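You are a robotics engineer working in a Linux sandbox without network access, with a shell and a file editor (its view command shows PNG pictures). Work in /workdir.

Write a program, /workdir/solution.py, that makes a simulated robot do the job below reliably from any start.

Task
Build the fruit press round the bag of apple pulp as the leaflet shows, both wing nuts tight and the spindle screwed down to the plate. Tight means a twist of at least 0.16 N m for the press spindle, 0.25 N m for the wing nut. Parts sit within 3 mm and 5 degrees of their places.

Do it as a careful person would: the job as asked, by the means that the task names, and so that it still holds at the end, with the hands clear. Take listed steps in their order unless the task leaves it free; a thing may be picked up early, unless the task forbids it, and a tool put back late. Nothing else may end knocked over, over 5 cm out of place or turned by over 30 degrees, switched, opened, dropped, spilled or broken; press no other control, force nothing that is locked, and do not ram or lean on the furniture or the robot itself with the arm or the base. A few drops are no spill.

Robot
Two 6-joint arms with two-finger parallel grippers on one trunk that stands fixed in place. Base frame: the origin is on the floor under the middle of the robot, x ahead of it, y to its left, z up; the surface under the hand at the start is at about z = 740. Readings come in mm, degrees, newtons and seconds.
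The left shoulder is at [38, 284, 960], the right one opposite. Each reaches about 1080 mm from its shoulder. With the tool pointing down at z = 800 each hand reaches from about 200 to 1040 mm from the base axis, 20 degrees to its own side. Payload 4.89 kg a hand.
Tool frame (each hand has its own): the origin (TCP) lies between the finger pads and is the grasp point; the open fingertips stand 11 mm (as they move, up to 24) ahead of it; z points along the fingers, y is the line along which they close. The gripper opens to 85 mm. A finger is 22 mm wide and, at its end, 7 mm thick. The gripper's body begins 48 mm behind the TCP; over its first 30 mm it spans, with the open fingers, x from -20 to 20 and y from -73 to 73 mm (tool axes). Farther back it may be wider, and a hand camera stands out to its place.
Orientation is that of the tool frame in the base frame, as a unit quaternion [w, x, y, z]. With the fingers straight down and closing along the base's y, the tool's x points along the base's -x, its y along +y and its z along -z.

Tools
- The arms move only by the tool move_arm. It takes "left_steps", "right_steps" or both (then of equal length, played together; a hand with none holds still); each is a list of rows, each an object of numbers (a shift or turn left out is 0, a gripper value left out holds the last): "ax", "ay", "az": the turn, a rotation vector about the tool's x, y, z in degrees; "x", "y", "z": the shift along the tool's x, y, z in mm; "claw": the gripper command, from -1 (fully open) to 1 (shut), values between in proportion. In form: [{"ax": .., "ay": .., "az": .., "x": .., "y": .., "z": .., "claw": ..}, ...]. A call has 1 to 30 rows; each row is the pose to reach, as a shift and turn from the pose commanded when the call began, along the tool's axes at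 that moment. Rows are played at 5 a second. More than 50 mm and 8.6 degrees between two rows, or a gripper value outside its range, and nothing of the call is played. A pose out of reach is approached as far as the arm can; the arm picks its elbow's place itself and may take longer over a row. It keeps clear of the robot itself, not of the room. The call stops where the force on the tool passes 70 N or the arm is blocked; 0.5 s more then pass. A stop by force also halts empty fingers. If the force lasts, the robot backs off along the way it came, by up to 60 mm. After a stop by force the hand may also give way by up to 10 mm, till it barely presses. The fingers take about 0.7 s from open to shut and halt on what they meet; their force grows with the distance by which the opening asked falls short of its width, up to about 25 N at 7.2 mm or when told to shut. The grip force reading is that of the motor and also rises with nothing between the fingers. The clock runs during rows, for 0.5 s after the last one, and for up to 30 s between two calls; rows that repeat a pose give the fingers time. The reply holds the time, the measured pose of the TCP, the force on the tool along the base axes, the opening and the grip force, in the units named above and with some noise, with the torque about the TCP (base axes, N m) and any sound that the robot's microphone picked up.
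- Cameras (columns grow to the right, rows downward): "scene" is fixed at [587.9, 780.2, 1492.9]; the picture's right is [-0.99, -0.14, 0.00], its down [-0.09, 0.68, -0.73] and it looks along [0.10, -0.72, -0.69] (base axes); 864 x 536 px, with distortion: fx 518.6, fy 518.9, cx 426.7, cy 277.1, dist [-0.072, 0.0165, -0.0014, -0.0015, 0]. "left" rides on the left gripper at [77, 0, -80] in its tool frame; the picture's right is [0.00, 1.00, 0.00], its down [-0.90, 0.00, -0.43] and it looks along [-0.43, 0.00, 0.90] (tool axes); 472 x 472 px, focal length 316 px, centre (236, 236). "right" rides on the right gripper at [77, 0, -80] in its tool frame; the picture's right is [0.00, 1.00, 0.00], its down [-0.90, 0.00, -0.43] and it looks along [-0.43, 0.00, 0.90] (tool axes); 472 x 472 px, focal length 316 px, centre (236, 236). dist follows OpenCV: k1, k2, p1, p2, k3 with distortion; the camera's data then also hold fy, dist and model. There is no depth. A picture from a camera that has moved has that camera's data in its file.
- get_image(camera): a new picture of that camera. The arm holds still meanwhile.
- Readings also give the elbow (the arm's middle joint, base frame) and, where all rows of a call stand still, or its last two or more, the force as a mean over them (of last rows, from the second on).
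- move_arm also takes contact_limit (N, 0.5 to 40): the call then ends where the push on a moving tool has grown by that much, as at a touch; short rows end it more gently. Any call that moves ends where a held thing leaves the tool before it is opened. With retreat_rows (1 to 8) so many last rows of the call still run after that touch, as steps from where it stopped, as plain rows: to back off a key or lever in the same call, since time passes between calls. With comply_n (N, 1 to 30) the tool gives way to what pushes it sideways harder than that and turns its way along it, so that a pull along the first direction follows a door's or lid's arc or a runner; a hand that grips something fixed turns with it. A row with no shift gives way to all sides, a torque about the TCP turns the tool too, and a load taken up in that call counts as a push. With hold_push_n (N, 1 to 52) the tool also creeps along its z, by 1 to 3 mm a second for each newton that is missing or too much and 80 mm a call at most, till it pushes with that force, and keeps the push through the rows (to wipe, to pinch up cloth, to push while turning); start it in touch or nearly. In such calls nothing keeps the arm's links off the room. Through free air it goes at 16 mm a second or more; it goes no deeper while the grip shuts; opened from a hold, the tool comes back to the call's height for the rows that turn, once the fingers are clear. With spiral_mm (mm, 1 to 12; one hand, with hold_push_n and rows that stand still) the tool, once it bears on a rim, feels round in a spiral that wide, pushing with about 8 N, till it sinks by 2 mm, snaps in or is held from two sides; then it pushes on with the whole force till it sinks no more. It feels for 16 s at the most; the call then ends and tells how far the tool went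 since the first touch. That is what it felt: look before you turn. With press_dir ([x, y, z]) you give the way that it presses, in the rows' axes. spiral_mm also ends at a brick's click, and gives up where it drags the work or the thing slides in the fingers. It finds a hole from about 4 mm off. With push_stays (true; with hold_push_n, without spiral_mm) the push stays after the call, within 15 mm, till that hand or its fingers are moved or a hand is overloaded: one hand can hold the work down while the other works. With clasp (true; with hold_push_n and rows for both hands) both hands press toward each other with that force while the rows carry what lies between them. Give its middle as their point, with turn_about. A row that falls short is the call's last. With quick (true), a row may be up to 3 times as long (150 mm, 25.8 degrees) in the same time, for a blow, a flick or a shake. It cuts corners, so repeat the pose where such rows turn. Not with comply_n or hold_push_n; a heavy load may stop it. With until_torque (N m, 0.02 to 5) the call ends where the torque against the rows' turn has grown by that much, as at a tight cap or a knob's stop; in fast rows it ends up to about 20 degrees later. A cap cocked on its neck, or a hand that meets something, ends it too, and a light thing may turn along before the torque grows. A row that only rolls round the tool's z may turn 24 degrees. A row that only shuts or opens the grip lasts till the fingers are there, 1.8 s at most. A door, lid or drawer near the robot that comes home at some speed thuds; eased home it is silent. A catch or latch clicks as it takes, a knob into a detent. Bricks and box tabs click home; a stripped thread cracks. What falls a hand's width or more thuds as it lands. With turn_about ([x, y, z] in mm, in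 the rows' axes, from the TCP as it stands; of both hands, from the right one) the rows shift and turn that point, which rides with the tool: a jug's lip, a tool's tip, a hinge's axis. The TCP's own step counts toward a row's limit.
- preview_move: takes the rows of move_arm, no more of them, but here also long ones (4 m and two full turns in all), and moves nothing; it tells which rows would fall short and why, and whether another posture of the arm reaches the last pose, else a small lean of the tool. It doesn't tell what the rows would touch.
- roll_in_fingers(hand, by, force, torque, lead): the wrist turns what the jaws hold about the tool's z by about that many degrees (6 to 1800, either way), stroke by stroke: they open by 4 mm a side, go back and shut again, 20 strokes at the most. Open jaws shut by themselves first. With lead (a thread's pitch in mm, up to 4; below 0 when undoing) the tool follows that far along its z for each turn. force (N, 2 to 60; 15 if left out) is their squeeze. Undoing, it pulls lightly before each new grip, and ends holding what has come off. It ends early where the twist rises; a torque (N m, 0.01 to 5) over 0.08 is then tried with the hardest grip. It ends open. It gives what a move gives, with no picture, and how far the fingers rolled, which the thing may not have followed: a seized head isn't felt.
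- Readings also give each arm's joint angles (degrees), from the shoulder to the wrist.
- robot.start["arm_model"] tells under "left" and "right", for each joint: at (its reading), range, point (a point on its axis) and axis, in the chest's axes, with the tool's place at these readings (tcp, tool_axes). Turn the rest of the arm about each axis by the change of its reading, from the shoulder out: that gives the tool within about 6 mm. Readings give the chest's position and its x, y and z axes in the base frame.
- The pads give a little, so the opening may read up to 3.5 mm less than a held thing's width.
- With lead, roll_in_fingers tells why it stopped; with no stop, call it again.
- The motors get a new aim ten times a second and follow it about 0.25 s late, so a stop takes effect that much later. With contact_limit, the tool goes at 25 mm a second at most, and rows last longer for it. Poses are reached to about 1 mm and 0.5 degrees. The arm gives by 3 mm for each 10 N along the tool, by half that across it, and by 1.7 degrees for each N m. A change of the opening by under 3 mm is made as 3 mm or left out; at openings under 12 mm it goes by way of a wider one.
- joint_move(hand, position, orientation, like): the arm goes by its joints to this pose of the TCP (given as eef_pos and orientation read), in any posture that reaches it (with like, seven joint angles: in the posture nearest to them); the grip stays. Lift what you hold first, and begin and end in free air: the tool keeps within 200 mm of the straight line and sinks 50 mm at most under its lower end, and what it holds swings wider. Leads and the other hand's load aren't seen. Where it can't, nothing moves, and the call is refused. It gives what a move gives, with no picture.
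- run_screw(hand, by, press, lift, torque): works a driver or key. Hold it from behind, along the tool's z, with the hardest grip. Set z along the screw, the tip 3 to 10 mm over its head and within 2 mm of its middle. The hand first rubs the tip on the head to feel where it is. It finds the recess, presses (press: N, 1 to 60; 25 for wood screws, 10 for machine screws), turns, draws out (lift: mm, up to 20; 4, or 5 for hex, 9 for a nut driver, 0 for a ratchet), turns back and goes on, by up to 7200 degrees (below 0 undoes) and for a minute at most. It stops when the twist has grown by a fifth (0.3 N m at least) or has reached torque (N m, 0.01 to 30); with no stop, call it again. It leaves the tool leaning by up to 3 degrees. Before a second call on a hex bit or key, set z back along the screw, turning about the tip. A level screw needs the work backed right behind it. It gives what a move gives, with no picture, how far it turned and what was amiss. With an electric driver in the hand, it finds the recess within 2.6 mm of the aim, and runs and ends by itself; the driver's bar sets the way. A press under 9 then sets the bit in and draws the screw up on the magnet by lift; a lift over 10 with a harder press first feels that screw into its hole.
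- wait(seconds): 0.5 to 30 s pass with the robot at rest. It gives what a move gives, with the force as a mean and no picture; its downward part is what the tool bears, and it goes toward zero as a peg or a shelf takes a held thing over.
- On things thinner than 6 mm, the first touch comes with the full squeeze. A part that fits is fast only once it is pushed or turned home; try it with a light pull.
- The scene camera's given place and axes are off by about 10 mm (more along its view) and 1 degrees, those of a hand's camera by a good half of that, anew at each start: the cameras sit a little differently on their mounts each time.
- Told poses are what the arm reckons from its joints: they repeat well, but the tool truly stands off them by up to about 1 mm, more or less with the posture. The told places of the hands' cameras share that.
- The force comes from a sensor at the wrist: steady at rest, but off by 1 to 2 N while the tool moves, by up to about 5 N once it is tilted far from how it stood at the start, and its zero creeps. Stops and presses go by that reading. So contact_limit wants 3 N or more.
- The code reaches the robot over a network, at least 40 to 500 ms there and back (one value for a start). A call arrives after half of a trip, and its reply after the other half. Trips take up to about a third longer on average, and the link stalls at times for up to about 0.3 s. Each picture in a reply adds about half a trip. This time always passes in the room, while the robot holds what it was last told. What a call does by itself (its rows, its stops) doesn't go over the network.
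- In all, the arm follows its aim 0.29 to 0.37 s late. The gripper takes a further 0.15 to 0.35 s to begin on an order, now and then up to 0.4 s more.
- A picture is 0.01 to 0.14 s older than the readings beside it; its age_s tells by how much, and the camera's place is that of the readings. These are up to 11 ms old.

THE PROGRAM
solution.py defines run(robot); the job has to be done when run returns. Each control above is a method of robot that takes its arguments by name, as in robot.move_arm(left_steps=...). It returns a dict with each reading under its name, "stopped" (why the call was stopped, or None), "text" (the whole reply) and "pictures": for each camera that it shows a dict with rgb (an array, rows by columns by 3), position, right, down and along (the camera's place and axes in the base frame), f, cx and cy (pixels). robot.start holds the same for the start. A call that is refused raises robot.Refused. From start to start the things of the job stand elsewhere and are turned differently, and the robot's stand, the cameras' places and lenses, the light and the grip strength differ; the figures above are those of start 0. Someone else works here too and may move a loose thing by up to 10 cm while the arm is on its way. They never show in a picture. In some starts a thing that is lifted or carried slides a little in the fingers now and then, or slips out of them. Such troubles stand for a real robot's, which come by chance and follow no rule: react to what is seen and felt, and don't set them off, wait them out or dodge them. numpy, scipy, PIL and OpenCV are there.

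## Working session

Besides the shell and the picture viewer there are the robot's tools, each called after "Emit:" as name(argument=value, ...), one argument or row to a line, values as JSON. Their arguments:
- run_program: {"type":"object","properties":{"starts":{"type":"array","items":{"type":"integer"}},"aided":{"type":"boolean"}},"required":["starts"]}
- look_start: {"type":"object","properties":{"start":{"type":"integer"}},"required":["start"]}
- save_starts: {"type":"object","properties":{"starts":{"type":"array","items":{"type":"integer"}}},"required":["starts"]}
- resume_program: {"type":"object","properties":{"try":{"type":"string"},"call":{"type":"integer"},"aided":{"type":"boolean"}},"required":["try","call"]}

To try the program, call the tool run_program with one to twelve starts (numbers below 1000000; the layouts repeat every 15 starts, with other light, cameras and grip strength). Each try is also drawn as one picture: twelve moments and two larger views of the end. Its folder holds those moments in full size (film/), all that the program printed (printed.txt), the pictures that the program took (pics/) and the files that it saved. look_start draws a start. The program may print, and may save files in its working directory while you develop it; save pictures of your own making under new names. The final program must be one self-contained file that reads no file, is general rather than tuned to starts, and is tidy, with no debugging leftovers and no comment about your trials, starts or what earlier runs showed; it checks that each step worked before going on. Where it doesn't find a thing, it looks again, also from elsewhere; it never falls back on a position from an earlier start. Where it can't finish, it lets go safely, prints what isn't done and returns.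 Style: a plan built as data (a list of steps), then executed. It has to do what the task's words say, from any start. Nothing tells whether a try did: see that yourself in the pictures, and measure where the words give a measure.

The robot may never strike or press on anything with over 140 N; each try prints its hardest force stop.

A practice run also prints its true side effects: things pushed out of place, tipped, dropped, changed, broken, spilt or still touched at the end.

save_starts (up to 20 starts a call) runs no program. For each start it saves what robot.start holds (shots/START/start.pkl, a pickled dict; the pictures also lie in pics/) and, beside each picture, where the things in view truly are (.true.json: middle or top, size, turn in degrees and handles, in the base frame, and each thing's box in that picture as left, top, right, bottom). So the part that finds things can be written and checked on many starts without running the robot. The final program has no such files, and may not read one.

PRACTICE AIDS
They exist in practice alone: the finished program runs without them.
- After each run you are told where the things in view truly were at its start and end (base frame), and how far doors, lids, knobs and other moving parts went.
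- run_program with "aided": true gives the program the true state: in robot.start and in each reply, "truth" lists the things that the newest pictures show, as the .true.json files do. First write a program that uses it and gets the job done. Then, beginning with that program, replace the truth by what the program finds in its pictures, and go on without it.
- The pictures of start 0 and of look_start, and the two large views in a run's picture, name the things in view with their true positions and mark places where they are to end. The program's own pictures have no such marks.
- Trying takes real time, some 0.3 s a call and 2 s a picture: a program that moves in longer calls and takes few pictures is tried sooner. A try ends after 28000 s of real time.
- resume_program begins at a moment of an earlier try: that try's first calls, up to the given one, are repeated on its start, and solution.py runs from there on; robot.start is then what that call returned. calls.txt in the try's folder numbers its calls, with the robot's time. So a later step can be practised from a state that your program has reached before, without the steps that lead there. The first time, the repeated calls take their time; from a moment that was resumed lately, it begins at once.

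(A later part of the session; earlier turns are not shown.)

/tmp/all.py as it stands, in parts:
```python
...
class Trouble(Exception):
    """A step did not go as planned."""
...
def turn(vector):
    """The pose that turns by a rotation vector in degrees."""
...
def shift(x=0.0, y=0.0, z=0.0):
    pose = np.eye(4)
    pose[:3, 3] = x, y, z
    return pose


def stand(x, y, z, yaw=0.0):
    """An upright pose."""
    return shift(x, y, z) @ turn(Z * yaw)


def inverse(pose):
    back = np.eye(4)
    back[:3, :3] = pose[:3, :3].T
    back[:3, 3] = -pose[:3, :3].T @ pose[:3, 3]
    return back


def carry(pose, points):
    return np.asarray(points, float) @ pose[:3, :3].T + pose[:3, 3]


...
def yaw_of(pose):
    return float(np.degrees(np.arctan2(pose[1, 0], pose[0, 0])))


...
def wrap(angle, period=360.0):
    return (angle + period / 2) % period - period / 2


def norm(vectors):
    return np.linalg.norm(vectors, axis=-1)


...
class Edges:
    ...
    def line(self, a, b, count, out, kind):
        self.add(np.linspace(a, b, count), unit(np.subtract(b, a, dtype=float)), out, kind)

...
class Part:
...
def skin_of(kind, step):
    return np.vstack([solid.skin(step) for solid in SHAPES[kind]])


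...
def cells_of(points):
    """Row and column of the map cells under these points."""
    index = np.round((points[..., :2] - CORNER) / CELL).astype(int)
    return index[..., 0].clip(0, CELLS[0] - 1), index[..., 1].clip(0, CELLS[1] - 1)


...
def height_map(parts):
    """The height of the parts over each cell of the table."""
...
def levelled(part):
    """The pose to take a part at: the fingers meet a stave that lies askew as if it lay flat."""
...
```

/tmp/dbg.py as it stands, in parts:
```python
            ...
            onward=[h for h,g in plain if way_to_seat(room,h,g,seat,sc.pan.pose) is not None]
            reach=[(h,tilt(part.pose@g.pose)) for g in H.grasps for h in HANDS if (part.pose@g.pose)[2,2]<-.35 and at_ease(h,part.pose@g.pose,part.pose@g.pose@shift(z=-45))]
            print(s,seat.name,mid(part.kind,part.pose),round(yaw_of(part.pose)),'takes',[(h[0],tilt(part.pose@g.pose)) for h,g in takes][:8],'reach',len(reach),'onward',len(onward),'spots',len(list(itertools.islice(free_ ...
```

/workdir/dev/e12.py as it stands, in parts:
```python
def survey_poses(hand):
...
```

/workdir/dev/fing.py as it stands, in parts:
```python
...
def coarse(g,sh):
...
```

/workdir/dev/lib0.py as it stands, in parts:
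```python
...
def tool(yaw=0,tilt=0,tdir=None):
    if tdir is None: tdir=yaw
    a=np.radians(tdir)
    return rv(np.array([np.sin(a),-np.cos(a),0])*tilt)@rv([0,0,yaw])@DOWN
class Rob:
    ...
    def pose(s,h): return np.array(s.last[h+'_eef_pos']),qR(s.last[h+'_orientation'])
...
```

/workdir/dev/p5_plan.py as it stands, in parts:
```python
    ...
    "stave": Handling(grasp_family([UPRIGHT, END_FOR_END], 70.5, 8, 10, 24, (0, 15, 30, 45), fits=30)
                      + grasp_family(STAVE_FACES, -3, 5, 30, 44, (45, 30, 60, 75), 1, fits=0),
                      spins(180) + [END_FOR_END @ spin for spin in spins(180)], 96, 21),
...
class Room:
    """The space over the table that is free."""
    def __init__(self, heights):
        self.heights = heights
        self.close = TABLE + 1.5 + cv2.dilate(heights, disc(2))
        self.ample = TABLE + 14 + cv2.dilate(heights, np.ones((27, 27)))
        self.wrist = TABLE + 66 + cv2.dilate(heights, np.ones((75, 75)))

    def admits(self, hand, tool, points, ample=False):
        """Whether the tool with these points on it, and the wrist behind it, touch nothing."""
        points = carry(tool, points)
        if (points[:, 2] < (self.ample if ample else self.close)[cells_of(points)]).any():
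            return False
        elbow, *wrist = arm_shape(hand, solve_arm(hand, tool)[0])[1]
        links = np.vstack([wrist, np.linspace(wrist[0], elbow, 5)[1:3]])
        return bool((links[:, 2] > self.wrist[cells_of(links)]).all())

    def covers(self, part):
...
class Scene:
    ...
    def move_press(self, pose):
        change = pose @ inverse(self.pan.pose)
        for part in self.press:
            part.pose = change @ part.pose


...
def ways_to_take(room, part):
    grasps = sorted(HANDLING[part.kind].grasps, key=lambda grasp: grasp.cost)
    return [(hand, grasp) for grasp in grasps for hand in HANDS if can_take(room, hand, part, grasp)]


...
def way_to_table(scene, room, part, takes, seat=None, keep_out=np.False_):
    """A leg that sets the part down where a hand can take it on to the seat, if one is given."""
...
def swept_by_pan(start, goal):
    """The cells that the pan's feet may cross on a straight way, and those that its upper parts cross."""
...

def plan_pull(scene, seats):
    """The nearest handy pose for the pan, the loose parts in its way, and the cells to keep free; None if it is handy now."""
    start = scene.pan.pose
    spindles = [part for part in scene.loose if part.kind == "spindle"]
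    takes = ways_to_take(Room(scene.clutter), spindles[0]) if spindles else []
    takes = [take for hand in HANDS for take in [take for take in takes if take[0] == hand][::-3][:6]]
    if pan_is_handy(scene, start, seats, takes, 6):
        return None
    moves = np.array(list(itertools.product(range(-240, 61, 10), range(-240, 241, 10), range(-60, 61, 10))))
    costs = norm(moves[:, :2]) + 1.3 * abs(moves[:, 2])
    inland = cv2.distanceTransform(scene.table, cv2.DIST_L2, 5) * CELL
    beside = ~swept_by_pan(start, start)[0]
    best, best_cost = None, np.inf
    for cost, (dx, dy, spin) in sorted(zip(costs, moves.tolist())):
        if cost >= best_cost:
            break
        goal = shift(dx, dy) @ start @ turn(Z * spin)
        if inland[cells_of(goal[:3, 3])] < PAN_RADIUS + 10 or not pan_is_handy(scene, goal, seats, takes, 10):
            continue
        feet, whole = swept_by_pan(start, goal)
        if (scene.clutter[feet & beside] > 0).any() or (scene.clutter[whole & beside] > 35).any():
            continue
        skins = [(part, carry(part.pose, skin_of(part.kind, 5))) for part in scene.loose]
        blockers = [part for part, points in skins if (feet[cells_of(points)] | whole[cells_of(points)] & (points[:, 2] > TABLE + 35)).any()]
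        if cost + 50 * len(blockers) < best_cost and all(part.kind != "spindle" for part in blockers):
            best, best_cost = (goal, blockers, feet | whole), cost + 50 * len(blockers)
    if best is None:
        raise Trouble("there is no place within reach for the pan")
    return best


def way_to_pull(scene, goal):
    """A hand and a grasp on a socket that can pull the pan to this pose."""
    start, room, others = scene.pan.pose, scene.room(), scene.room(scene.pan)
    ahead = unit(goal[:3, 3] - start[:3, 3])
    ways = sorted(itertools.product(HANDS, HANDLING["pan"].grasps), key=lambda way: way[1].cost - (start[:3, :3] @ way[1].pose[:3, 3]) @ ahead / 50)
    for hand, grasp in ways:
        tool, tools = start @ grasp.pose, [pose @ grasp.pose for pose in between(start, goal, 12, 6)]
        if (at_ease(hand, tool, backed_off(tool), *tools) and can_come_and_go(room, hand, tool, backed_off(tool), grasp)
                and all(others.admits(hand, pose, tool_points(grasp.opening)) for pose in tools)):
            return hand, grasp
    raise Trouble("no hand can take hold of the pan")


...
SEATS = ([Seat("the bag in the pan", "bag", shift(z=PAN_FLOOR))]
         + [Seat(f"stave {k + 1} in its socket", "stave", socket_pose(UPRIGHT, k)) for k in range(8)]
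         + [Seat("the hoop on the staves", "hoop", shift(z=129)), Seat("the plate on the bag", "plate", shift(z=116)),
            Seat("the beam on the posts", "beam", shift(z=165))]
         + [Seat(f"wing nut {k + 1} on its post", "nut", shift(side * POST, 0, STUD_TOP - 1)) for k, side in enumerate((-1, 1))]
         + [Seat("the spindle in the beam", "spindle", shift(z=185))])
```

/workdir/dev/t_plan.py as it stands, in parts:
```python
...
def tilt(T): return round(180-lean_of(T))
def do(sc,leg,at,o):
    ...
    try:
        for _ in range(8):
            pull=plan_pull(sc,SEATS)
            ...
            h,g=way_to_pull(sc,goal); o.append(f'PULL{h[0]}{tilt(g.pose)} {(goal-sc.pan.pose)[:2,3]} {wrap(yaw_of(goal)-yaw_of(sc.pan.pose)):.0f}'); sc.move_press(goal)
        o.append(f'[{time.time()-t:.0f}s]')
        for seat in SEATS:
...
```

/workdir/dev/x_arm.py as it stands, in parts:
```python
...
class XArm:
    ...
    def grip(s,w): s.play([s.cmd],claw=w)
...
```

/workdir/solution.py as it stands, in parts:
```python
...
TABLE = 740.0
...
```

```bash
cd /workdir/dev; export OMP_NUM_THREADS=1; python - <<'E'
s=open('p5_plan.py').read()
def rep(a,b,n=1):
    global s
    assert s.count(a)>=1,a
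    s=s.replace(a,b)
rep('''        self.wrist = TABLE + 66 + cv2.dilate(heights, np.ones((75, 75)))
''','''        coarse = cv2.dilate(heights, np.ones((5, 5)))[::5, ::5]
        self.tops = np.c_[CORNER + 5 * CELL * np.argwhere(coarse > 0), TABLE + coarse[coarse > 0]]
''')
rep('''        return bool((links[:, 2] > self.wrist[cells_of(links)]).all())
''','''        offsets = links[:, None] - self.tops[self.tops[:, 2] > links[:, 2].min() - 80]
        return bool(links[:, 2].min() > TABLE + 80 and (norm(np.maximum(offsets, [-np.inf, -np.inf, 0])) > (80 if ample else 68)).all())
''')
rep("(45, 30, 60, 75), 1, fits=0)","(45, 30, 38, 52, 60, 68), 1, fits=0)")
open('p5_plan.py','w').write(s)
E
(timeout 500 python t_plan.py 0 1 2 3 4 5 6 7 > /tmp/o1 2>&1 & timeout 500 python t_plan.py 8 9 10 11 12 13 14 > /tmp/o2 2>&1; wait); cat /tmp/o1 /tmp/o2; grep -n -i -A14 "pull" ../runs/01[78]_start15/log.txt | grep -v TRUTH | cut -c1-170 | head -40
```

```text
0 14s PULLl15 [-60. -20.] 0 [3s] bagR12 s s s s s s s s hooL plaR24 beaR nutR nutL24>(870,70) nutL spiR
1 9s PULLl0 [-80. -10.] 0 [0s] bagL12 s s s s s staL15 staL15 staL38/52>(855,205) s hooL plaR12 beaL nutR>(690,-80) nutL nutR spiR60
2 10s PULLl0 [-80.  50.] 0 [0s] bagL12 s s s s s staL15 staL30/60>(855,355) s staL45>(855,355) s hooL24 plaR24 beaR12>(855,40) beaL nutL nutL spiR60
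3 9s PULLl0 [-10.   0.] 0 [0s] bagL12 s s s s s s s staL45>(915,205) s hooL plaR24 beaR24 nutL nutR>(690,-50) nutL spiR60
4 13s nutR>(690,-125) PULLl0 [-80.  50.] 0 [3s] bagR12 s s s s s s s staL45>(915,250) s hooL plaR12 beaR24 nutL nutL spiR24
5 5s PULLl0 [-40.  20.] 0 [0s] bagR12 s s s s s s s FAIL Trouble('no stave is to be had')
6 8s [0s] bagR12 s s s s s s staR15 staL45>(855,70) s hooL plaL24 beaR nutR nutR24>(840,-140) nutR spiR
7 25s staL>(675,-5) PULLl0 [-70.  90.] -30 [14s] bagR12>(825,-20) bagL12 s s s s s s s staL15>(705,40) s hooL plaR24 beaL24 nutL nutR12>(810,-50) nutL spiR24
8 17s staR>(720,-215) PULLl0 [-90.  10.] -10 [9s] bagR12 staR s staR s s s s staL45>(870,100) s hooL plaR beaR nutR nutR24>(840,-155) nutR spiR
9 11s staL45>(690,130) PULLl0 [-70.  30.] 0 [4s] bagL12 s s s s s staL15 s staL45>(690,145) s hooL plaL12 beaL12 nutL nutR>(690,145) nutL spiR60
10 10s PULLl0 [-80. -10.] -30 [1s] bagR12>(720,-140) bagL12 s s s s s s s staL38/52>(915,325) s hooL plaL beaL12 nutL nutR12>(750,-35) nutL spiR24
11 9s [0s] bagR12 s s s s s s s s hooL24 plaR24 beaL nutR nutR12>(690,-20) nutL spiR60
12 11s PULLl0 [-110.   10.] 30 [1s] bagL12 s s s s s s s s hooL plaR12 beaL nutL nutR24>(705,-20) nutL spiR24
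13 13s staL>(675,-155) PULLl0 [-70.  30.] 0 [3s] bagR12 s s s s s s s staL45>(885,115) s hooL plaR beaR nutR>(690,-155) nutL nutR spiR
14 11s PULLl0 [-80.  10.] 0 [0s] bagL12 s s s s s s s s hooL plaR36 beaL nutR>(690,25) nutL nutR>(690,25) nutL spiR24
../runs/017_start15/log.txt:5:pull t 335.1 [733.7, -21.1, 1027.7] F [-6.14, -0.09, -3.43] M [0.13, 0.05, 0.02] w 19.9 
../runs/017_start15/log.txt-7-turn 45 t 338.9 [733.5, -20.8, 1027.1] F [-8.57, 1.66, 0.98] M [0.17, 0.17, 0.06] w 19.9 
../runs/017_start15/log.txt:8:pull t 340.7 [733.6, -20.8, 1027.1] F [-8.12, 1.82, -3.0] M [0.16, 0.12, 0.06] w 19.9 
../runs/017_start15/log.txt-10-turn 45 t 344.3 [733.4, -20.3, 1026.7] F [-8.24, 2.23, 2.35] M [0.17, 0.1, 0.06] w 19.9 
../runs/017_start15/log.txt:11:pull t 346.1 [733.6, -20.3, 1026.7] F [-8.21, 1.7, 1.07] M [0.18, 0.08, 0.06] w 19.9 
../runs/017_start15/log.txt-13-turn 45 t 349.9 [733.8, -19.9, 1025.9] F [-8.46, 1.82, 2.1] M [0.18, 0.07, 0.05] w 19.9 
../runs/017_start15/log.txt:14:pull t 351.8 [734.0, -19.9, 1025.9] F [-7.84, 2.23, 0.42] M [0.19, 0.0, 0.05] w 19.9 
../runs/017_start15/log.txt-16-turn 45 t 355.4 [734.0, -20.0, 1025.2] F [-6.11, 3.4, 0.71] M [0.26, -0.03, 0.06] w 19.9 
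../runs/017_start15/log.txt:17:pull t 357.2 [734.1, -20.0, 1025.2] F [-6.47, 3.5, 0.44] M [0.22, -0.06, 0.05] w 19.9 
--
../runs/018_start15/log.txt:5:pull t 170.2 [635.2, -24.7, 958.0] F [-0.2, -0.02, -0.57] M [0.04, 0.04, 0.01] w 16.4 
../runs/018_start15/log.txt-7-turn 45 t 173.9 [633.9, -25.0, 955.7] F [-3.91, -2.58, 0.91] M [0.07, 0.02, 0.06] w 16.4 
../runs/018_start15/log.txt:8:pull t 175.8 [634.0, -25.0, 955.7] F [-3.53, -0.98, -2.76] M [0.09, 0.04, 0.05] w 16.4 
../runs/018_start15/log.txt-10-turn 45 t 179.4 [632.8, -24.5, 955.5] F [-5.88, 0.22, 0.69] M [-0.06, 0.08, 0.05] w 16.4 
../runs/018_start15/log.txt:11:pull t 181.2 [632.8, -24.6, 955.5] F [-5.55, 0.92, -3.42] M [0.03, 0.05, 0.05] w 16.4 
../runs/018_start15/log.txt-13-turn 45 t 184.9 [632.6, -23.0, 955.7] F [-6.83, 2.7, 1.03] M [0.22, 0.13, 0.06] w 16.4 
../runs/018_start15/log.txt:14:pull t 186.8 [632.6, -22.9, 955.7] F [-6.54, 1.58, -2.36] M [0.24, 0.22, 0.07] w 16.4 
../runs/018_start15/log.txt-16-turn 45 t 190.5 [633.5, -22.0, 955.6] F [-4.17, 6.03, 0.26] M [0.17, 0.0, 0.06] w 16.4 
../runs/018_start15/log.txt:17:pull t 192.3 [633.5, -22.1, 955.6] F [-3.15, 7.01, -3.45] M [0.19, -0.06, 0.06] w 16.4 
../runs/018_start15/log.txt-19-wing grip t 206.5 [634.1, -23.7, 955.6] F [-2.54, 4.02, 1.71] M [0.28, 0.08, -0.02] w 38.9 
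../runs/018_start15/log.txt-20-stroke 0 180 t 211.2 [634.4, -23.6, 954.9] F [-2.7, 5.8, 2.3] M [0.24, 0.21, 0.06] w 38.9 
../runs/018_start15/log.txt-21-stroke 1 180 t 220.1 [634.1, -23.7, 954.4] F [-4.6, 3.9, 3.1] M [0.21, 0.19, 0.05] w 38.9 
../runs/018_start15/log.txt-22-stroke 2 180 t 228.4 [633.7, -24.0, 953.4] F [-6.2, 3.2, 1.5] M [0.32, 0.13, 0.05] w 38.9 
../runs/018_start15/log.txt-23-stroke 3 180 t 236.5 [634.4, -23.6, 952.6] F [-5.3, 3.6, 1.1] M [0.24, 0.11, 0.04] w 38.9 
../runs/018_start15/log.txt-24-stroke 4 180 t 245.0 [634.0, -23.9, 952.8] F [-5.5, 3.6, 2.4] M [0.21, 0.17, 0.07] w 38.9 
../runs/018_start15/log.txt-25-stroke 5 180 t 253.9 [634.0, -24.1, 951.4] F [-5.8, 3.9, 1.4] M [0.15, 0.16, 0.05] w 38.9 
../runs/018_start15/log.txt-26-stroke 6 180 t 263.2 [633.7, -24.0, 951.1] F [-5.5, 3.5, 2.9] M [0.2, 0.22, 0.06] w 38.9 
../runs/018_start15/log.txt-27-stroke 7 180 t 272.1 [634.0, -24.1, 950.3] F [-6.2, 4.1, 2.1] M [0.17, -0.02, 0.05] w 38.9 
../runs/018_start15/log.txt-28-stroke 8 180 t 281.3 [633.7, -24.2, 950.2] F [-6.3, 4.2, 3.4] M [0.13, 0.05, 0.06] w 38.9 
../runs/018_start15/log.txt-29-stroke 9 180 t 288.9 [634.4, -24.0, 949.2] F [-5.7, 3.6, 0.3] M [0.23, 0.03, 0.06] w 38.9 
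../runs/018_start15/log.txt-30-   TEXT stopped in row 8 (right hand): the torque grew by the amount asked; the commanded pose is now the measured one
../runs/018_start15/log.txt-31-stroke 10 170 t 297.5 [633.7, -24.2, 948.9] F [1.1, -0.3, -0.1] M [0.12, -0.11, -0.14] w 38.9 STOP
```

```bash
cd /workdir/dev; export OMP_NUM_THREADS=1; sed -i 's/part.pose@g.pose@shift(z=-45)/backed_off(part.pose@g.pose)/' /tmp/dbg.py; python /tmp/dbg.py 5; python /tmp/dbg2.py | sed -n '/^$/,$p' | cut -c1-20,100-; head -12 ../runs/017_start15/log.txt | cut -c1-200
```

```text
5 stave 8 in its socket [992.82  37.4  786.  ] 80 takes [] reach 21 onward 8 spots 500 cov False

23 803.121390274215492537478)) [True, True, True, True] [True, True, True, True, True, True] [972.51  42.65 923.12] [[831.0, 203.0, 987.0], [797.0, 81.0, 987.0], [886.0, 56.0, 1026.0]]
30 802.108072510390605251812)) [False, False, True, True] [False, True, True, True, True, True] [977.33  40.16 922.11] [[808.0, 207.0, 962.0], [775.0, 84.0, 962.0], [858.0, 61.0, 1012.0]]
38 800.657000017085 0846693)) [False, False, False, False] [False, False, True, True, True, True] [975.26  40.53 920.66] [[787.0, 210.0, 930.0], [753.0, 88.0, 930.0], [829.0, 67.0, 991.0]]
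23 827.121390274215455064512)) [True, True, True, True] [True, True, True, True, True, True] [968.35  44.37 947.12] [[831.0, 203.0, 1011.0], [797.0, 81.0, 1011.0], [886.0, 56.0, 1050.0]]
30 826.10807251039062750899)) [True, True, True, True] [True, True, True, True, True, True] [977.33  40.16 946.11] [[808.0, 207.0, 986.0], [775.0, 84.0, 986.0], [858.0, 61.0, 1036.0]]
38 824.657000017085 7171392)) [False, False, True, True] [False, True, True, True, True, True] [975.26  40.53 944.66] [[787.0, 210.0, 954.0], [753.0, 88.0, 954.0], [829.0, 67.0, 1015.0]]
open t 321.7 [733.5, -21.0, 1027.4] F [-0.49, -0.28, 0.71] M [0.03, -0.06, 0.01] w 60.5 
   TRUTH {'name': 'press spindle', 'centre': [734.0, -20.0, 974.0], 'yaw': 75.0, 'tilt': 0, 'foot_top_z': [925.0, 1022.0]}
shut off-centre t 332.6 [733.7, -21.1, 1027.6] F [-3.35, -0.76, 0.52] M [0.15, 0.11, 0.02] w 19.9 
   TRUTH {'name': 'press spindle', 'centre': [734.0, -20.0, 974.0], 'yaw': 75.0, 'tilt': 0, 'foot_top_z': [925.0, 1022.0]}
pull t 335.1 [733.7, -21.1, 1027.7] F [-6.14, -0.09, -3.43] M [0.13, 0.05, 0.02] w 19.9 
   TRUTH {'name': 'press spindle', 'centre': [734.0, -20.0, 974.0], 'yaw': 75.0, 'tilt': 0, 'foot_top_z': [925.0, 1022.0]}
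turn 45 t 338.9 [733.5, -20.8, 1027.1] F [-8.57, 1.66, 0.98] M [0.17, 0.17, 0.06] w 19.9 
pull t 340.7 [733.6, -20.8, 1027.1] F [-8.12, 1.82, -3.0] M [0.16, 0.12, 0.06] w 19.9 
   TRUTH {'name': 'press spindle', 'centre': [734.0, -20.0, 973.0], 'yaw': 29.0, 'tilt': 0, 'foot_top_z': [924.0, 1022.0]}
turn 45 t 344.3 [733.4, -20.3, 1026.7] F [-8.24, 2.23, 2.35] M [0.17, 0.1, 0.06] w 19.9 
pull t 346.1 [733.6, -20.3, 1026.7] F [-8.21, 1.7, 1.07] M [0.18, 0.08, 0.06] w 19.9 
   TRUTH {'name': 'press spindle', 'centre': [734.0, -20.0, 972.0], 'yaw': -16.0, 'tilt': 0, 'foot_top_z': [924.0, 1021.0]}
```

```bash
cd /workdir/dev; export OMP_NUM_THREADS=1; python - <<'E'
s=open('p5_plan.py').read()
def rep(a,b,n=1):
    global s
    assert s.count(a)>=1,a
    s=s.replace(a,b)
rep('''def plan_pull(scene, seats):
    """The nearest handy pose for the pan, the loose parts in its way, and the cells to keep free; None if it is handy now."""
    start = scene.pan.pose
''','''def in_pans_way(scene, goal):
    """The loose parts that the pan would meet on its way to this pose."""
    feet, whole = swept_by_pan(scene.pan.pose, goal)
    skins = [(part, carry(part.pose, skin_of(part.kind, 5))) for part in scene.loose]
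    return [part for part, points in skins if (feet[cells_of(points)] | whole[cells_of(points)] & (points[:, 2] > TABLE + 35)).any()]


def handy_place(scene):
    """The nearest pose of the pan that is handy and that it can be pulled to."""
    start, seats = scene.pan.pose, [seat for seat in SEATS if seat not in scene.seated]
''')
rep('''takes, 6):
        return None''','''takes, 6):
        return start''')
rep('''        skins = [(part, carry(part.pose, skin_of(part.kind, 5))) for part in scene.loose]
        blockers = [part for part, points in skins if (feet[cells_of(points)] | whole[cells_of(points)] & (points[:, 2] > TABLE + 35)).any()]
''','''        blockers = in_pans_way(scene, goal)
''')
rep("best, best_cost = (goal, blockers, feet | whole), cost + 50 * len(blockers)","best, best_cost = goal, cost + 50 * len(blockers)")
rep('''def way_to_pull(''','''def leg_out_of_the_way(scene, goal):
    """A leg that moves a part which the pan would meet, or which the press built at this pose would shut in; or None."""
    moving = goal is not scene.pan.pose
    blockers = in_pans_way(scene, goal) if moving else []
    for part in blockers + [part for part in scene.loose if part.kind != "spindle"]:
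        last = max(k for k, seat in enumerate(SEATS) if seat.kind == part.kind)
        press = np.maximum(scene.clutter, height_map([Part("pan", goal)] + [Part(seat.kind, goal @ seat.pose) for seat in SEATS[:last]]))
        if part in blockers or not ways_to_take(Room(press), part):
            room = scene.room(part)
            later = Room(np.maximum(room.heights, press))
            leg = way_to_table(scene, later, part, ways_to_take(room, part), None, np.logical_or(*swept_by_pan(scene.pan.pose, goal)))
            if leg:
                return leg
    if blockers:
        raise Trouble(f"a {blockers[0].kind} cannot be got out of the pan's way")
    return None


def way_to_pull(''')
open('p5_plan.py','w').write(s)
s=open('t_plan.py').read()
a=s.index("        for _ in range(8):"); b=s.index("        o.append(f'[{")
s=s[:a]+'''        goal=handy_place(sc)
        for _ in range(8):
            leg=leg_out_of_the_way(sc,goal)
            if not leg: break
            do(sc,leg,at,o)
        if goal is not sc.pan.pose:
            h,g=way_to_pull(sc,goal); o.append(f'PULL{h[0]}{tilt(g.pose)} {(goal-sc.pan.pose)[:2,3]} {wrap(yaw_of(goal)-yaw_of(sc.pan.pose)):.0f}'); sc.move_press(goal)
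'''+s[b:]
open('t_plan.py','w').write(s)
E
(timeout 500 python t_plan.py 0 1 2 3 4 5 6 7 > /tmp/o1 2>&1 & timeout 500 python t_plan.py 8 9 10 11 12 13 14 > /tmp/o2 2>&1; wait); cat /tmp/o1 /tmp/o2
```

```text
0 17s PULLl15 [-60. -20.] 0 [7s] bagR12 s s s s s s s s hooL plaR24 beaR nutR nutL24>(870,70) nutL spiR
1 11s PULLl0 [-80. -10.] 0 [3s] bagL12 s s s s s staL15 staL15 staL38/52>(855,205) s hooL plaR12 beaL nutR>(690,-80) nutL nutR spiR60
2 12s PULLl0 [-80.  50.] 0 [3s] bagL12 s s s s s staL15 staL30/60>(855,355) s staL45>(855,355) s hooL24 plaR24 beaR12>(855,40) beaL nutL nutL spiR60
3 12s PULLl0 [-10.   0.] 0 [3s] bagL12 s s s s s s s staL45>(915,205) s hooL plaR24 beaR24 nutL nutR>(690,-50) nutL spiR60
4 16s nutR>(690,-125) PULLl0 [-80.  50.] 0 [6s] bagR12 s s s s s s s staL45>(915,250) s hooL plaR12 beaR24 nutL nutL spiR24
5 13s staL45>(690,-95) PULLl0 [-40.  20.] 0 [3s] bagR12 s s s s s s s s hooL plaR12 beaR nutL24>(690,-80) nutL nutR spiR60
6 10s [2s] bagR12 s s s s s s staR15 staL45>(855,70) s hooL plaL24 beaR nutR nutR24>(840,-140) nutR spiR
7 28s staL>(675,-5) PULLl0 [-70.  90.] -30 [18s] bagR12>(825,-20) bagL12 s s s s s s s staL15>(705,40) s hooL plaR24 beaL24 nutL nutR12>(810,-50) nutL spiR24
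8 21s staR>(720,-215) PULLl0 [-90.  10.] -10 [12s] bagR12 staR s staR s s s s staL45>(870,100) s hooL plaR beaR nutR nutR24>(840,-155) nutR spiR
9 16s staL45>(690,130) PULLl0 [-70.  30.] 0 [8s] bagL12 s s s s s staL15 s staL45>(690,145) s hooL plaL12 beaL12 nutL nutR>(690,145) nutL spiR60
10 13s PULLl0 [-80. -10.] -30 [4s] bagR12>(720,-140) bagL12 s s s s s s s staL38/52>(915,325) s hooL plaL beaL12 nutL nutR12>(750,-35) nutL spiR24
11 11s [2s] bagR12 s s s s s s s s hooL24 plaR24 beaL nutR nutR12>(690,-20) nutL spiR60
12 14s PULLl0 [-110.   10.] 30 [4s] bagL12 s s s s s s s s hooL plaR12 beaL nutL nutR24>(705,-20) nutL spiR24
13 18s staL>(675,-155) PULLl0 [-70.  30.] 0 [7s] bagR12 s s s s s s s staL45>(885,115) s hooL plaR beaR nutR>(690,-155) nutL nutR spiR
14 12s PULLl0 [-80.  10.] 0 [3s] bagL12 s s s s s s s s hooL plaR36 beaL nutR>(690,25) nutL nutR>(690,25) nutL spiR24
```

```bash
cd /workdir/dev; df -h /workdir | tail -1; ls ../runs/018_start15 ../runs/018_start15/pics | head -30; cat e11.py | head -60; grep -h TEXT ../runs/0*/log.txt | sed 's/[0-9.]\+/N/g' | sort | uniq -c | sort -rn | head -20
```

```text
/dev/vda        252G  2.1G   80G   3% /
../runs/018_start15:
calls.txt
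film
film.png
free.pkl
log.txt
pics
printed.txt
solution.py
wing.pkl

../runs/018_start15/pics:
103_right.json
103_right.png
104_right.json
104_right.png
107_right.json
107_right.png
109_right.json
109_right.png
114_right.json
114_right.png
119_right.json
119_right.png
123_right.json
123_right.png
128_right.json
128_right.png
137_right.json
137_right.png
def run(robot):
    R=XArm(robot,'right'); spindle=R.now[2,3]>1000; name='spindle' if spindle else 'nut'; s=R.now[:2,3].copy(); T0=R.now.copy()
    def call(rows,**k):
        R.take(robot.move_arm(right_steps=rows,**k))
    def j6(): return R.reply['right_joint angles'][6]
    R.grip(60); R.st('open'); R.up(40); R.take(robot.wait(seconds=3)); R.shot('free'); truth(robot,name,s)
    R.line(shift(1.2,-1.0,0)@T0,10); R.grip(0); R.st('shut off-centre'); truth(robot,name,s)
    call([dict(z=-1),dict(z=-2),dict(z=-2),dict(z=-2)]); R.st('pull'); truth(robot,name,s); call([dict(z=2)])
    for i in range(4):
        call([dict(az=22.5*k,z=(2.5 if spindle else .625)*k/8) for k in range(1,3)]+[dict(az=45,z=(2.5 if spindle else .625)/4)]*2); R.st('turn 45'); 
        call([dict(z=-1),dict(z=-2),dict(z=-2),dict(z=-2)]); R.st('pull'); truth(robot,name,s); call([dict(z=2)])
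    R.cmd=R.now.copy(); R.grip(85); R.up(40)
    if spindle: return
    yaw=yaw_of(R.now)+180+90; z=956.-1
    T=shift(s[0],s[1],z)@pointing(yaw); R.play([R.cmd@turn(-Z*22.5*k) for k in (1,2,3,4)]); R.grip(56); R.line(T,10); R.grip(0); R.st('wing grip'); R.shot('wing')
    for i in range(14):
        a=j6(); call([dict(az=22.5*k,z=.625*k/8) for k in range(1,9)],until_torque=0.1); R.st(f'stroke {i} {j6()-a:.0f}')
        if R.stopped: break
        c=1-2*56/85; call([dict(claw=c)]+[dict(az=-22.5*k,claw=c) for k in range(1,9)]+[dict(az=-180,claw=c),dict(az=-180,claw=1)])
    truth(robot,name,s)
    for i in range(12):
        call([dict(az=k) for k in (1,2,3,3,3)]); R.st(f'tighten {j6():.1f}')
        if i%3==2: truth(robot,name,s)
        if R.M[2]>1: break
    R.cmd=R.now.copy(); R.grip(85); R.up(40); truth(robot,name,s)
     11    TEXT right hand out of reach, approached as far as the arm can: row N (row N: joint N at its end (N is at the shoulder); short by N mm and N degrees)
      5    TEXT the left tool went since the first touch: [-N, -N, -N]
      3    TEXT stopped in row N (right hand): the torque grew by the amount asked; the commanded pose is now the measured one
      2    TEXT the left tool went since the first touch: [N, -N, -N]
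      1    TEXT the right tool went since the first touch: [-N, N, -N]
      1    TEXT the left tool went since the first touch: [N, N, -N]
      1    TEXT the left tool went since the first touch: [-N, N, -N]
      1    TEXT strokes: N
      1    TEXT heard: thud
      1    TEXT fingers rolled: N
```

```bash
cd /workdir/dev; grep -n "contact_limit\|hold_push" e[6-9].py e10.py | cut -c1-230 | head -30; grep -h -B1 -A2 "since the first touch" ../runs/01[01]_start*/log.txt | cut -c1-190 | head -30; tail -16 ../runs/018_start15/log.txt | grep -v TRUTH | cut -c1-150
```

```text
e6.py:7:    R.glide(shift(z=160)@P); R.line(shift(z=25)@P,contact_limit=4); R.st('bag above');R.line(shift(z=-3)@P,3,contact_limit=4); R.st('bag down'); R.grip(75); R.up(160); R.glide(shift(600,-400,1050)@pointing()); truth(robot,
e6.py:18:        L.line(shift(z=19)@P,15,contact_limit=5); L.settle(shift(z=19)@P)
e6.py:20:        L.up(-21,3,contact_limit=4); L.st('stave down')
e6.py:22:            L.play([L.cmd]*3,hold_push_n=8,spiral_mm=3); L.st('spiral')
e7.py:9:    R.glide(shift(z=170)@G,claw=22); R.line(shift(z=20)@G,contact_limit=5); R.line(G,5,contact_limit=5); R.st('down'); R.grip(0); R.st('pinched')
e7.py:15:    R.glide(shift(z=160)@P); R.line(shift(z=15)@P,contact_limit=4);R.line(shift(z=-3)@P,3,contact_limit=4); R.st('bag down'); R.grip(75); R.up(160)
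e7.py:20:        R.glide(shift(z=110)@P); R.line(shift(z=10)@P,contact_limit=4); R.line(shift(z=-3)@P,3,contact_limit=4); R.st('plate down'); R.grip(40); R.up(100); truth(robot,'plate')
e7.py:31:            L.up(-21,3,contact_limit=4); L.st(f'stave down {off}')
e7.py:33:                L.play([L.cmd]*3,hold_push_n=8,spiral_mm=4); L.st('spiral')
e7.py:40:        L.glide(shift(z=80)@P); L.line(shift(z=16)@P,20); L.settle(shift(z=16)@P); L.shot('hoop_i'); L.up(-22,2,contact_limit=4); L.st('hoop down'); L.grip(30); L.up(80); truth(robot,'hoop')
e7.py:48:        R.glide(shift(z=70)@P); R.line(shift(z=28)@P,20); R.settle(shift(z=28)@P); R.shot('beam_i'); R.up(-32,3,contact_limit=4); R.st('beam down')
e7.py:49:        if R.now[2,3]>P[2,3]+4: R.play([R.cmd]*3,hold_push_n=8,spiral_mm=4); R.st('spiral')
e7.py:54:        R.glide(shift(z=40)@P); R.line(shift(z=4)@P,20); R.settle(shift(z=4)@P); R.shot('nut_i'); R.up(-14,2,contact_limit=4); R.st('nut down'); truth(robot,'nut',s)
e8.py:8:    stroke(160,hold_push_n=4); truth(robot,'nut',s)
e8.py:12:        stroke(180 if i else 200,hold_push_n=4,until_torque=0.1); truth(robot,'nut',s); R.grip(50)
e9.py:6:    call([dict(az=22.5*k) for k in range(1,9)],hold_push_n=4); R.st('first'); R.cmd=R.now.copy()
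e9.py:27:    R.glide(shift(-40,0,110)@G,claw=45); R.line(shift(z=35)@G); R.settle(shift(z=35)@G); R.line(G,10,contact_limit=5); R.grip(0); R.st('spindle'); R.shot('sp_g'); R.up(45,10); R.st('out')
e9.py:30:    R.glide(shift(z=40)@P); R.line(shift(z=4)@P,20); R.settle(shift(z=4)@P); R.shot('sp_i'); R.up(-30,2,contact_limit=4); R.st('spindle down'); truth(robot,'spindle')
e10.py:7:    call([dict()]*5,hold_push_n=4); R.st('push'); truth(robot,'spindle')
e10.py:8:    call([dict(az=22.5*k) for k in range(1,9)],hold_push_n=4); R.st('first'); R.cmd=R.now.copy(); z=truth(robot,'spindle')[0]['foot_top_z'][1]+5
stave down (0, 0) t 80.8 [680.4, -40.8, 891.4] F [-0.3, -0.2, 0.5] M [0.05, -0.02, 0.01] w 10.0 STOP
   TEXT the left tool went since the first touch: [-9.7, -2.4, -1.7]
spiral t 91.9 [670.7, -43.4, 889.9] F [-0.23, -0.66, 7.41] M [-0.07, -0.09, 0.0] w 10.0 
   settle [-0.9, 1.84, -5.12, -0.07, 0.25, -0.02] [-0.6, 0.34, -0.62, -0.04, -0.23, -0.02]
--
stave down (1, 0) t 142.2 [749.5, -68.9, 895.5] F [0.2, -0.1, 0.3] M [0.02, 0.01, 0.01] w 10.0 STOP
   TEXT the left tool went since the first touch: [-3.4, -1.6, -2.5]
spiral t 159.6 [746.1, -70.5, 893.0] F [-0.55, -0.03, 7.58] M [-0.22, -0.23, -0.05] w 10.0 
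   settle [-0.76, 1.48, -4.42, 0.31, 0.77, 0.06] [0.44, -0.62, -0.42, 0.51, -0.34, 0.22]
stave down (0, 1) t 186.3 [778.5, -39.5, 898.6] F [-0.3, 0.4, 0.6] M [-0.02, 0.02, 0.01] w 10.0 STOP
   TEXT the left tool went since the first touch: [-3.4, -2.6, -1.9]
spiral t 203.8 [775.1, -41.7, 896.7] F [0.25, 0.73, 7.67] M [-0.2, -0.11, 0.03] w 10.0 
   settle [-0.69, 0.72, -2.62, 0.51, 0.35, -0.33] [0.41, -0.18, -1.72, 0.03, 0.25, -0.33]
stave down (1.5, 1.5) t 227.9 [779.1, 3.4, 899.8] F [-0.1, -0.2, 0.1] M [0.02, 0.01, 0.02] w 10.0 STOP
   TEXT the left tool went since the first touch: [-3.4, 0.6, -8.2]
spiral t 245.4 [775.6, 3.6, 891.4] F [-1.9, 0.19, 7.32] M [-0.25, 0.0, -0.04] w 10.0 
   settle [0.43, 2.15, -2.02, 0.45, -0.09, 0.1] [-0.27, -0.05, -1.12, 0.09, -0.13, 0.1]
stave down (2.5, 0) t 268.1 [746.3, 30.5, 900.1] F [0.0, 0.4, -0.1] M [-0.07, -0.03, 0.02] w 10.0 STOP
   TEXT the left tool went since the first touch: [0.5, 0.1, -0.8]
spiral t 285.5 [746.8, 30.3, 899.3] F [-0.14, 0.46, 7.56] M [0.06, 0.2, 0.0] w 10.0 
   settle [0.26, -0.56, -4.22, -0.14, 0.09, 0.76] [0.06, 0.24, -0.02, -0.14, 0.09, 0.07]
stave down (0, 2.5) t 309.5 [707.3, 31.5, 889.8] F [0.3, 0.3, 0.9] M [-0.07, 0.01, 0.01] w 10.0 STOP
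   TEXT the left tool went since the first touch: [0.6, -0.2, -1.0]
spiral t 327.1 [708.0, 31.1, 888.6] F [-0.12, 1.17, 7.68] M [0.18, 0.16, -0.01] w 10.0 
--
beam down t 107.2 [727.6, -19.8, 946.6] F [-0.2, 0.0, -1.4] M [-0.02, -0.04, 0.02] w 35.9 STOP
   TEXT the right tool went since the first touch: [-2.2, 4.2, -0.3]
spiral t 124.8 [725.5, -15.4, 946.4] F [1.44, -0.72, 5.55] M [0.14, -0.05, -0.01] w 35.9 
   TRUTH {'name': 'cross beam', 'centre': [726.0, -16.0, 931.0], 'yaw': -180.0, 'tilt': 13, 'foot_top_z': [894.0, 968.0]}
--
   TEXT right hand out of reach, approached as far as the arm can: row 4 (row 4: joint 6 at its end (1 is at the shoulder); short by 3.0 mm and 3.0 de
tighten 175.3 t 313.4 [633.4, -30.1, 949.2] F [-13.9, 6.9, 1.6] M [0.06, 0.21, 0.23] w 38.9 
   TEXT right hand out of reach, approached as far as the arm can: row 4 (row 4: joint 6 at its end (1 is at the shoulder); short by 3.0 mm and 3.0 de
tighten 174.9 t 315.1 [633.5, -33.2, 949.6] F [-16.9, 6.6, 4.9] M [0.03, 0.04, 0.23] w 38.9 
   TEXT right hand out of reach, approached as far as the arm can: row 4 (row 4: joint 6 at its end (1 is at the shoulder); short by 3.0 mm and 3.0 de
tighten 175.1 t 317.0 [634.5, -36.2, 950.5] F [-18.2, 6.8, 5.4] M [0.05, 0.09, 0.16] w 38.9 
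   TEXT right hand out of reach, approached as far as the arm can: row 4 (row 4: joint 6 at its end (1 is at the shoulder); short by 3.0 mm and 3.0 de
tighten 175.3 t 319.4 [635.9, -39.6, 950.9] F [-18.3, 6.8, 6.2] M [-0.04, 0.12, 0.1] w 38.9 
   TEXT right hand out of reach, approached as far as the arm can: row 4 (row 4: joint 6 at its end (1 is at the shoulder); short by 3.0 mm and 3.0 de
tighten 175.3 t 321.2 [636.3, -42.7, 951.5] F [-18.0, 6.0, 6.7] M [0.06, 0.25, 0.07] w 38.9 
   TEXT right hand out of reach, approached as far as the arm can: row 4 (row 4: joint 6 at its end (1 is at the shoulder); short by 3.0 mm and 3.0 de
tighten 175.6 t 323.0 [637.6, -46.1, 950.9] F [-18.1, 4.7, 6.6] M [0.13, 0.24, -0.01] w 38.4 
```

```bash
cd /workdir/dev; export OMP_NUM_THREADS=1; cat > /tmp/ed.py <<'E'
import sys
class Ed:
    def __init__(s,f): s.f='/workdir/dev/'+f; s.t=open(s.f).read()
    def rep(s,a,b):
        assert s.t.count(a)==1,(s.t.count(a),a); s.t=s.t.replace(a,b); return s
    def cut(s,a,b,new):
        i=s.t.index(a); j=s.t.index(b,i+1) if b else len(s.t); s.t=s.t[:i]+new+s.t[j:]; return s
    def save(s): open(s.f,'w').write(s.t)
E
cp /tmp/ed.py ed.py; python - <<'E'
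from ed import Ed
e=Ed('p7_job.py')
e.rep('''        self.travel(arm, shift(z=0) @ survey_poses(hand, number)[0])
        for pose in survey_poses(hand, number):
            self.travel(arm, pose, 85)
''','''        for pose in survey_poses(hand, number):
            self.travel(arm, pose)
            if arm.opening < 84:
                arm.grip(85)
''')
e.cut('''        part.pose = goal @ turn(Z * yaw_of(inverse(goal) @ part.pose))''','''    def caught''','''        offset = inverse(goal) @ part.pose
        part.pose = goal @ stand(*offset[:2, 3], 0, yaw_of(offset))

''')
e.rep("self.origin = part.pose\n","self.origin = levelled(part)\n")
e.rep('''        arm.line(shift(z=-2.5) @ tool, 4, contact_limit=4)
''','''        arm.line(shift(z=-4) @ tool, 4, contact_limit=4)
''')
e.rep('''        return arm.pose[2, 3] - tool[2, 3]
''','''        if arm.pose[2, 3] - arm.aim[2, 3] > 0.7:
            arm.line(shift(z=arm.pose[2, 3] - arm.aim[2, 3]) @ arm.aim)
        return arm.pose[2, 3] - tool[2, 3]
''')
e.rep('''                        arm.roll(70, step=12, hold_push_n=3)
                        arm.line(shift(z=tool()[2, 3] - arm.aim[2, 3]) @ arm.aim)
''','''                        arm.line(shift(z=-1) @ arm.aim)
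                        arm.roll(72, step=12)
                        arm.line(shift(z=0.8) @ arm.aim)
''')
e.rep('''            free = arm.roll(angle, min(thread.pitch * angle / 360, begin[2, 3] - lowest), until_torque=0.1)
''','''            left = begin[2, 3] - lowest
            free = arm.roll(angle, min(thread.pitch * angle / 360, left), 20 if left > 1.2 * thread.pitch else 7, until_torque=0.1)
''')
e.rep('''                arm.grip(arm.opening + 14)
        self.survey()''','''                arm.grip(arm.opening + 14)
        self.scene.loose = []
        self.survey()''')
e.save()
e=Ed('p6_arm.py')
e.rep("int(np.ceil(abs(angle) / step)) + 1)","min(int(np.ceil(abs(angle) / step)), 30) + 1)")
e.save()
E
python build.py
```

```text
built 1716 lines dev
```

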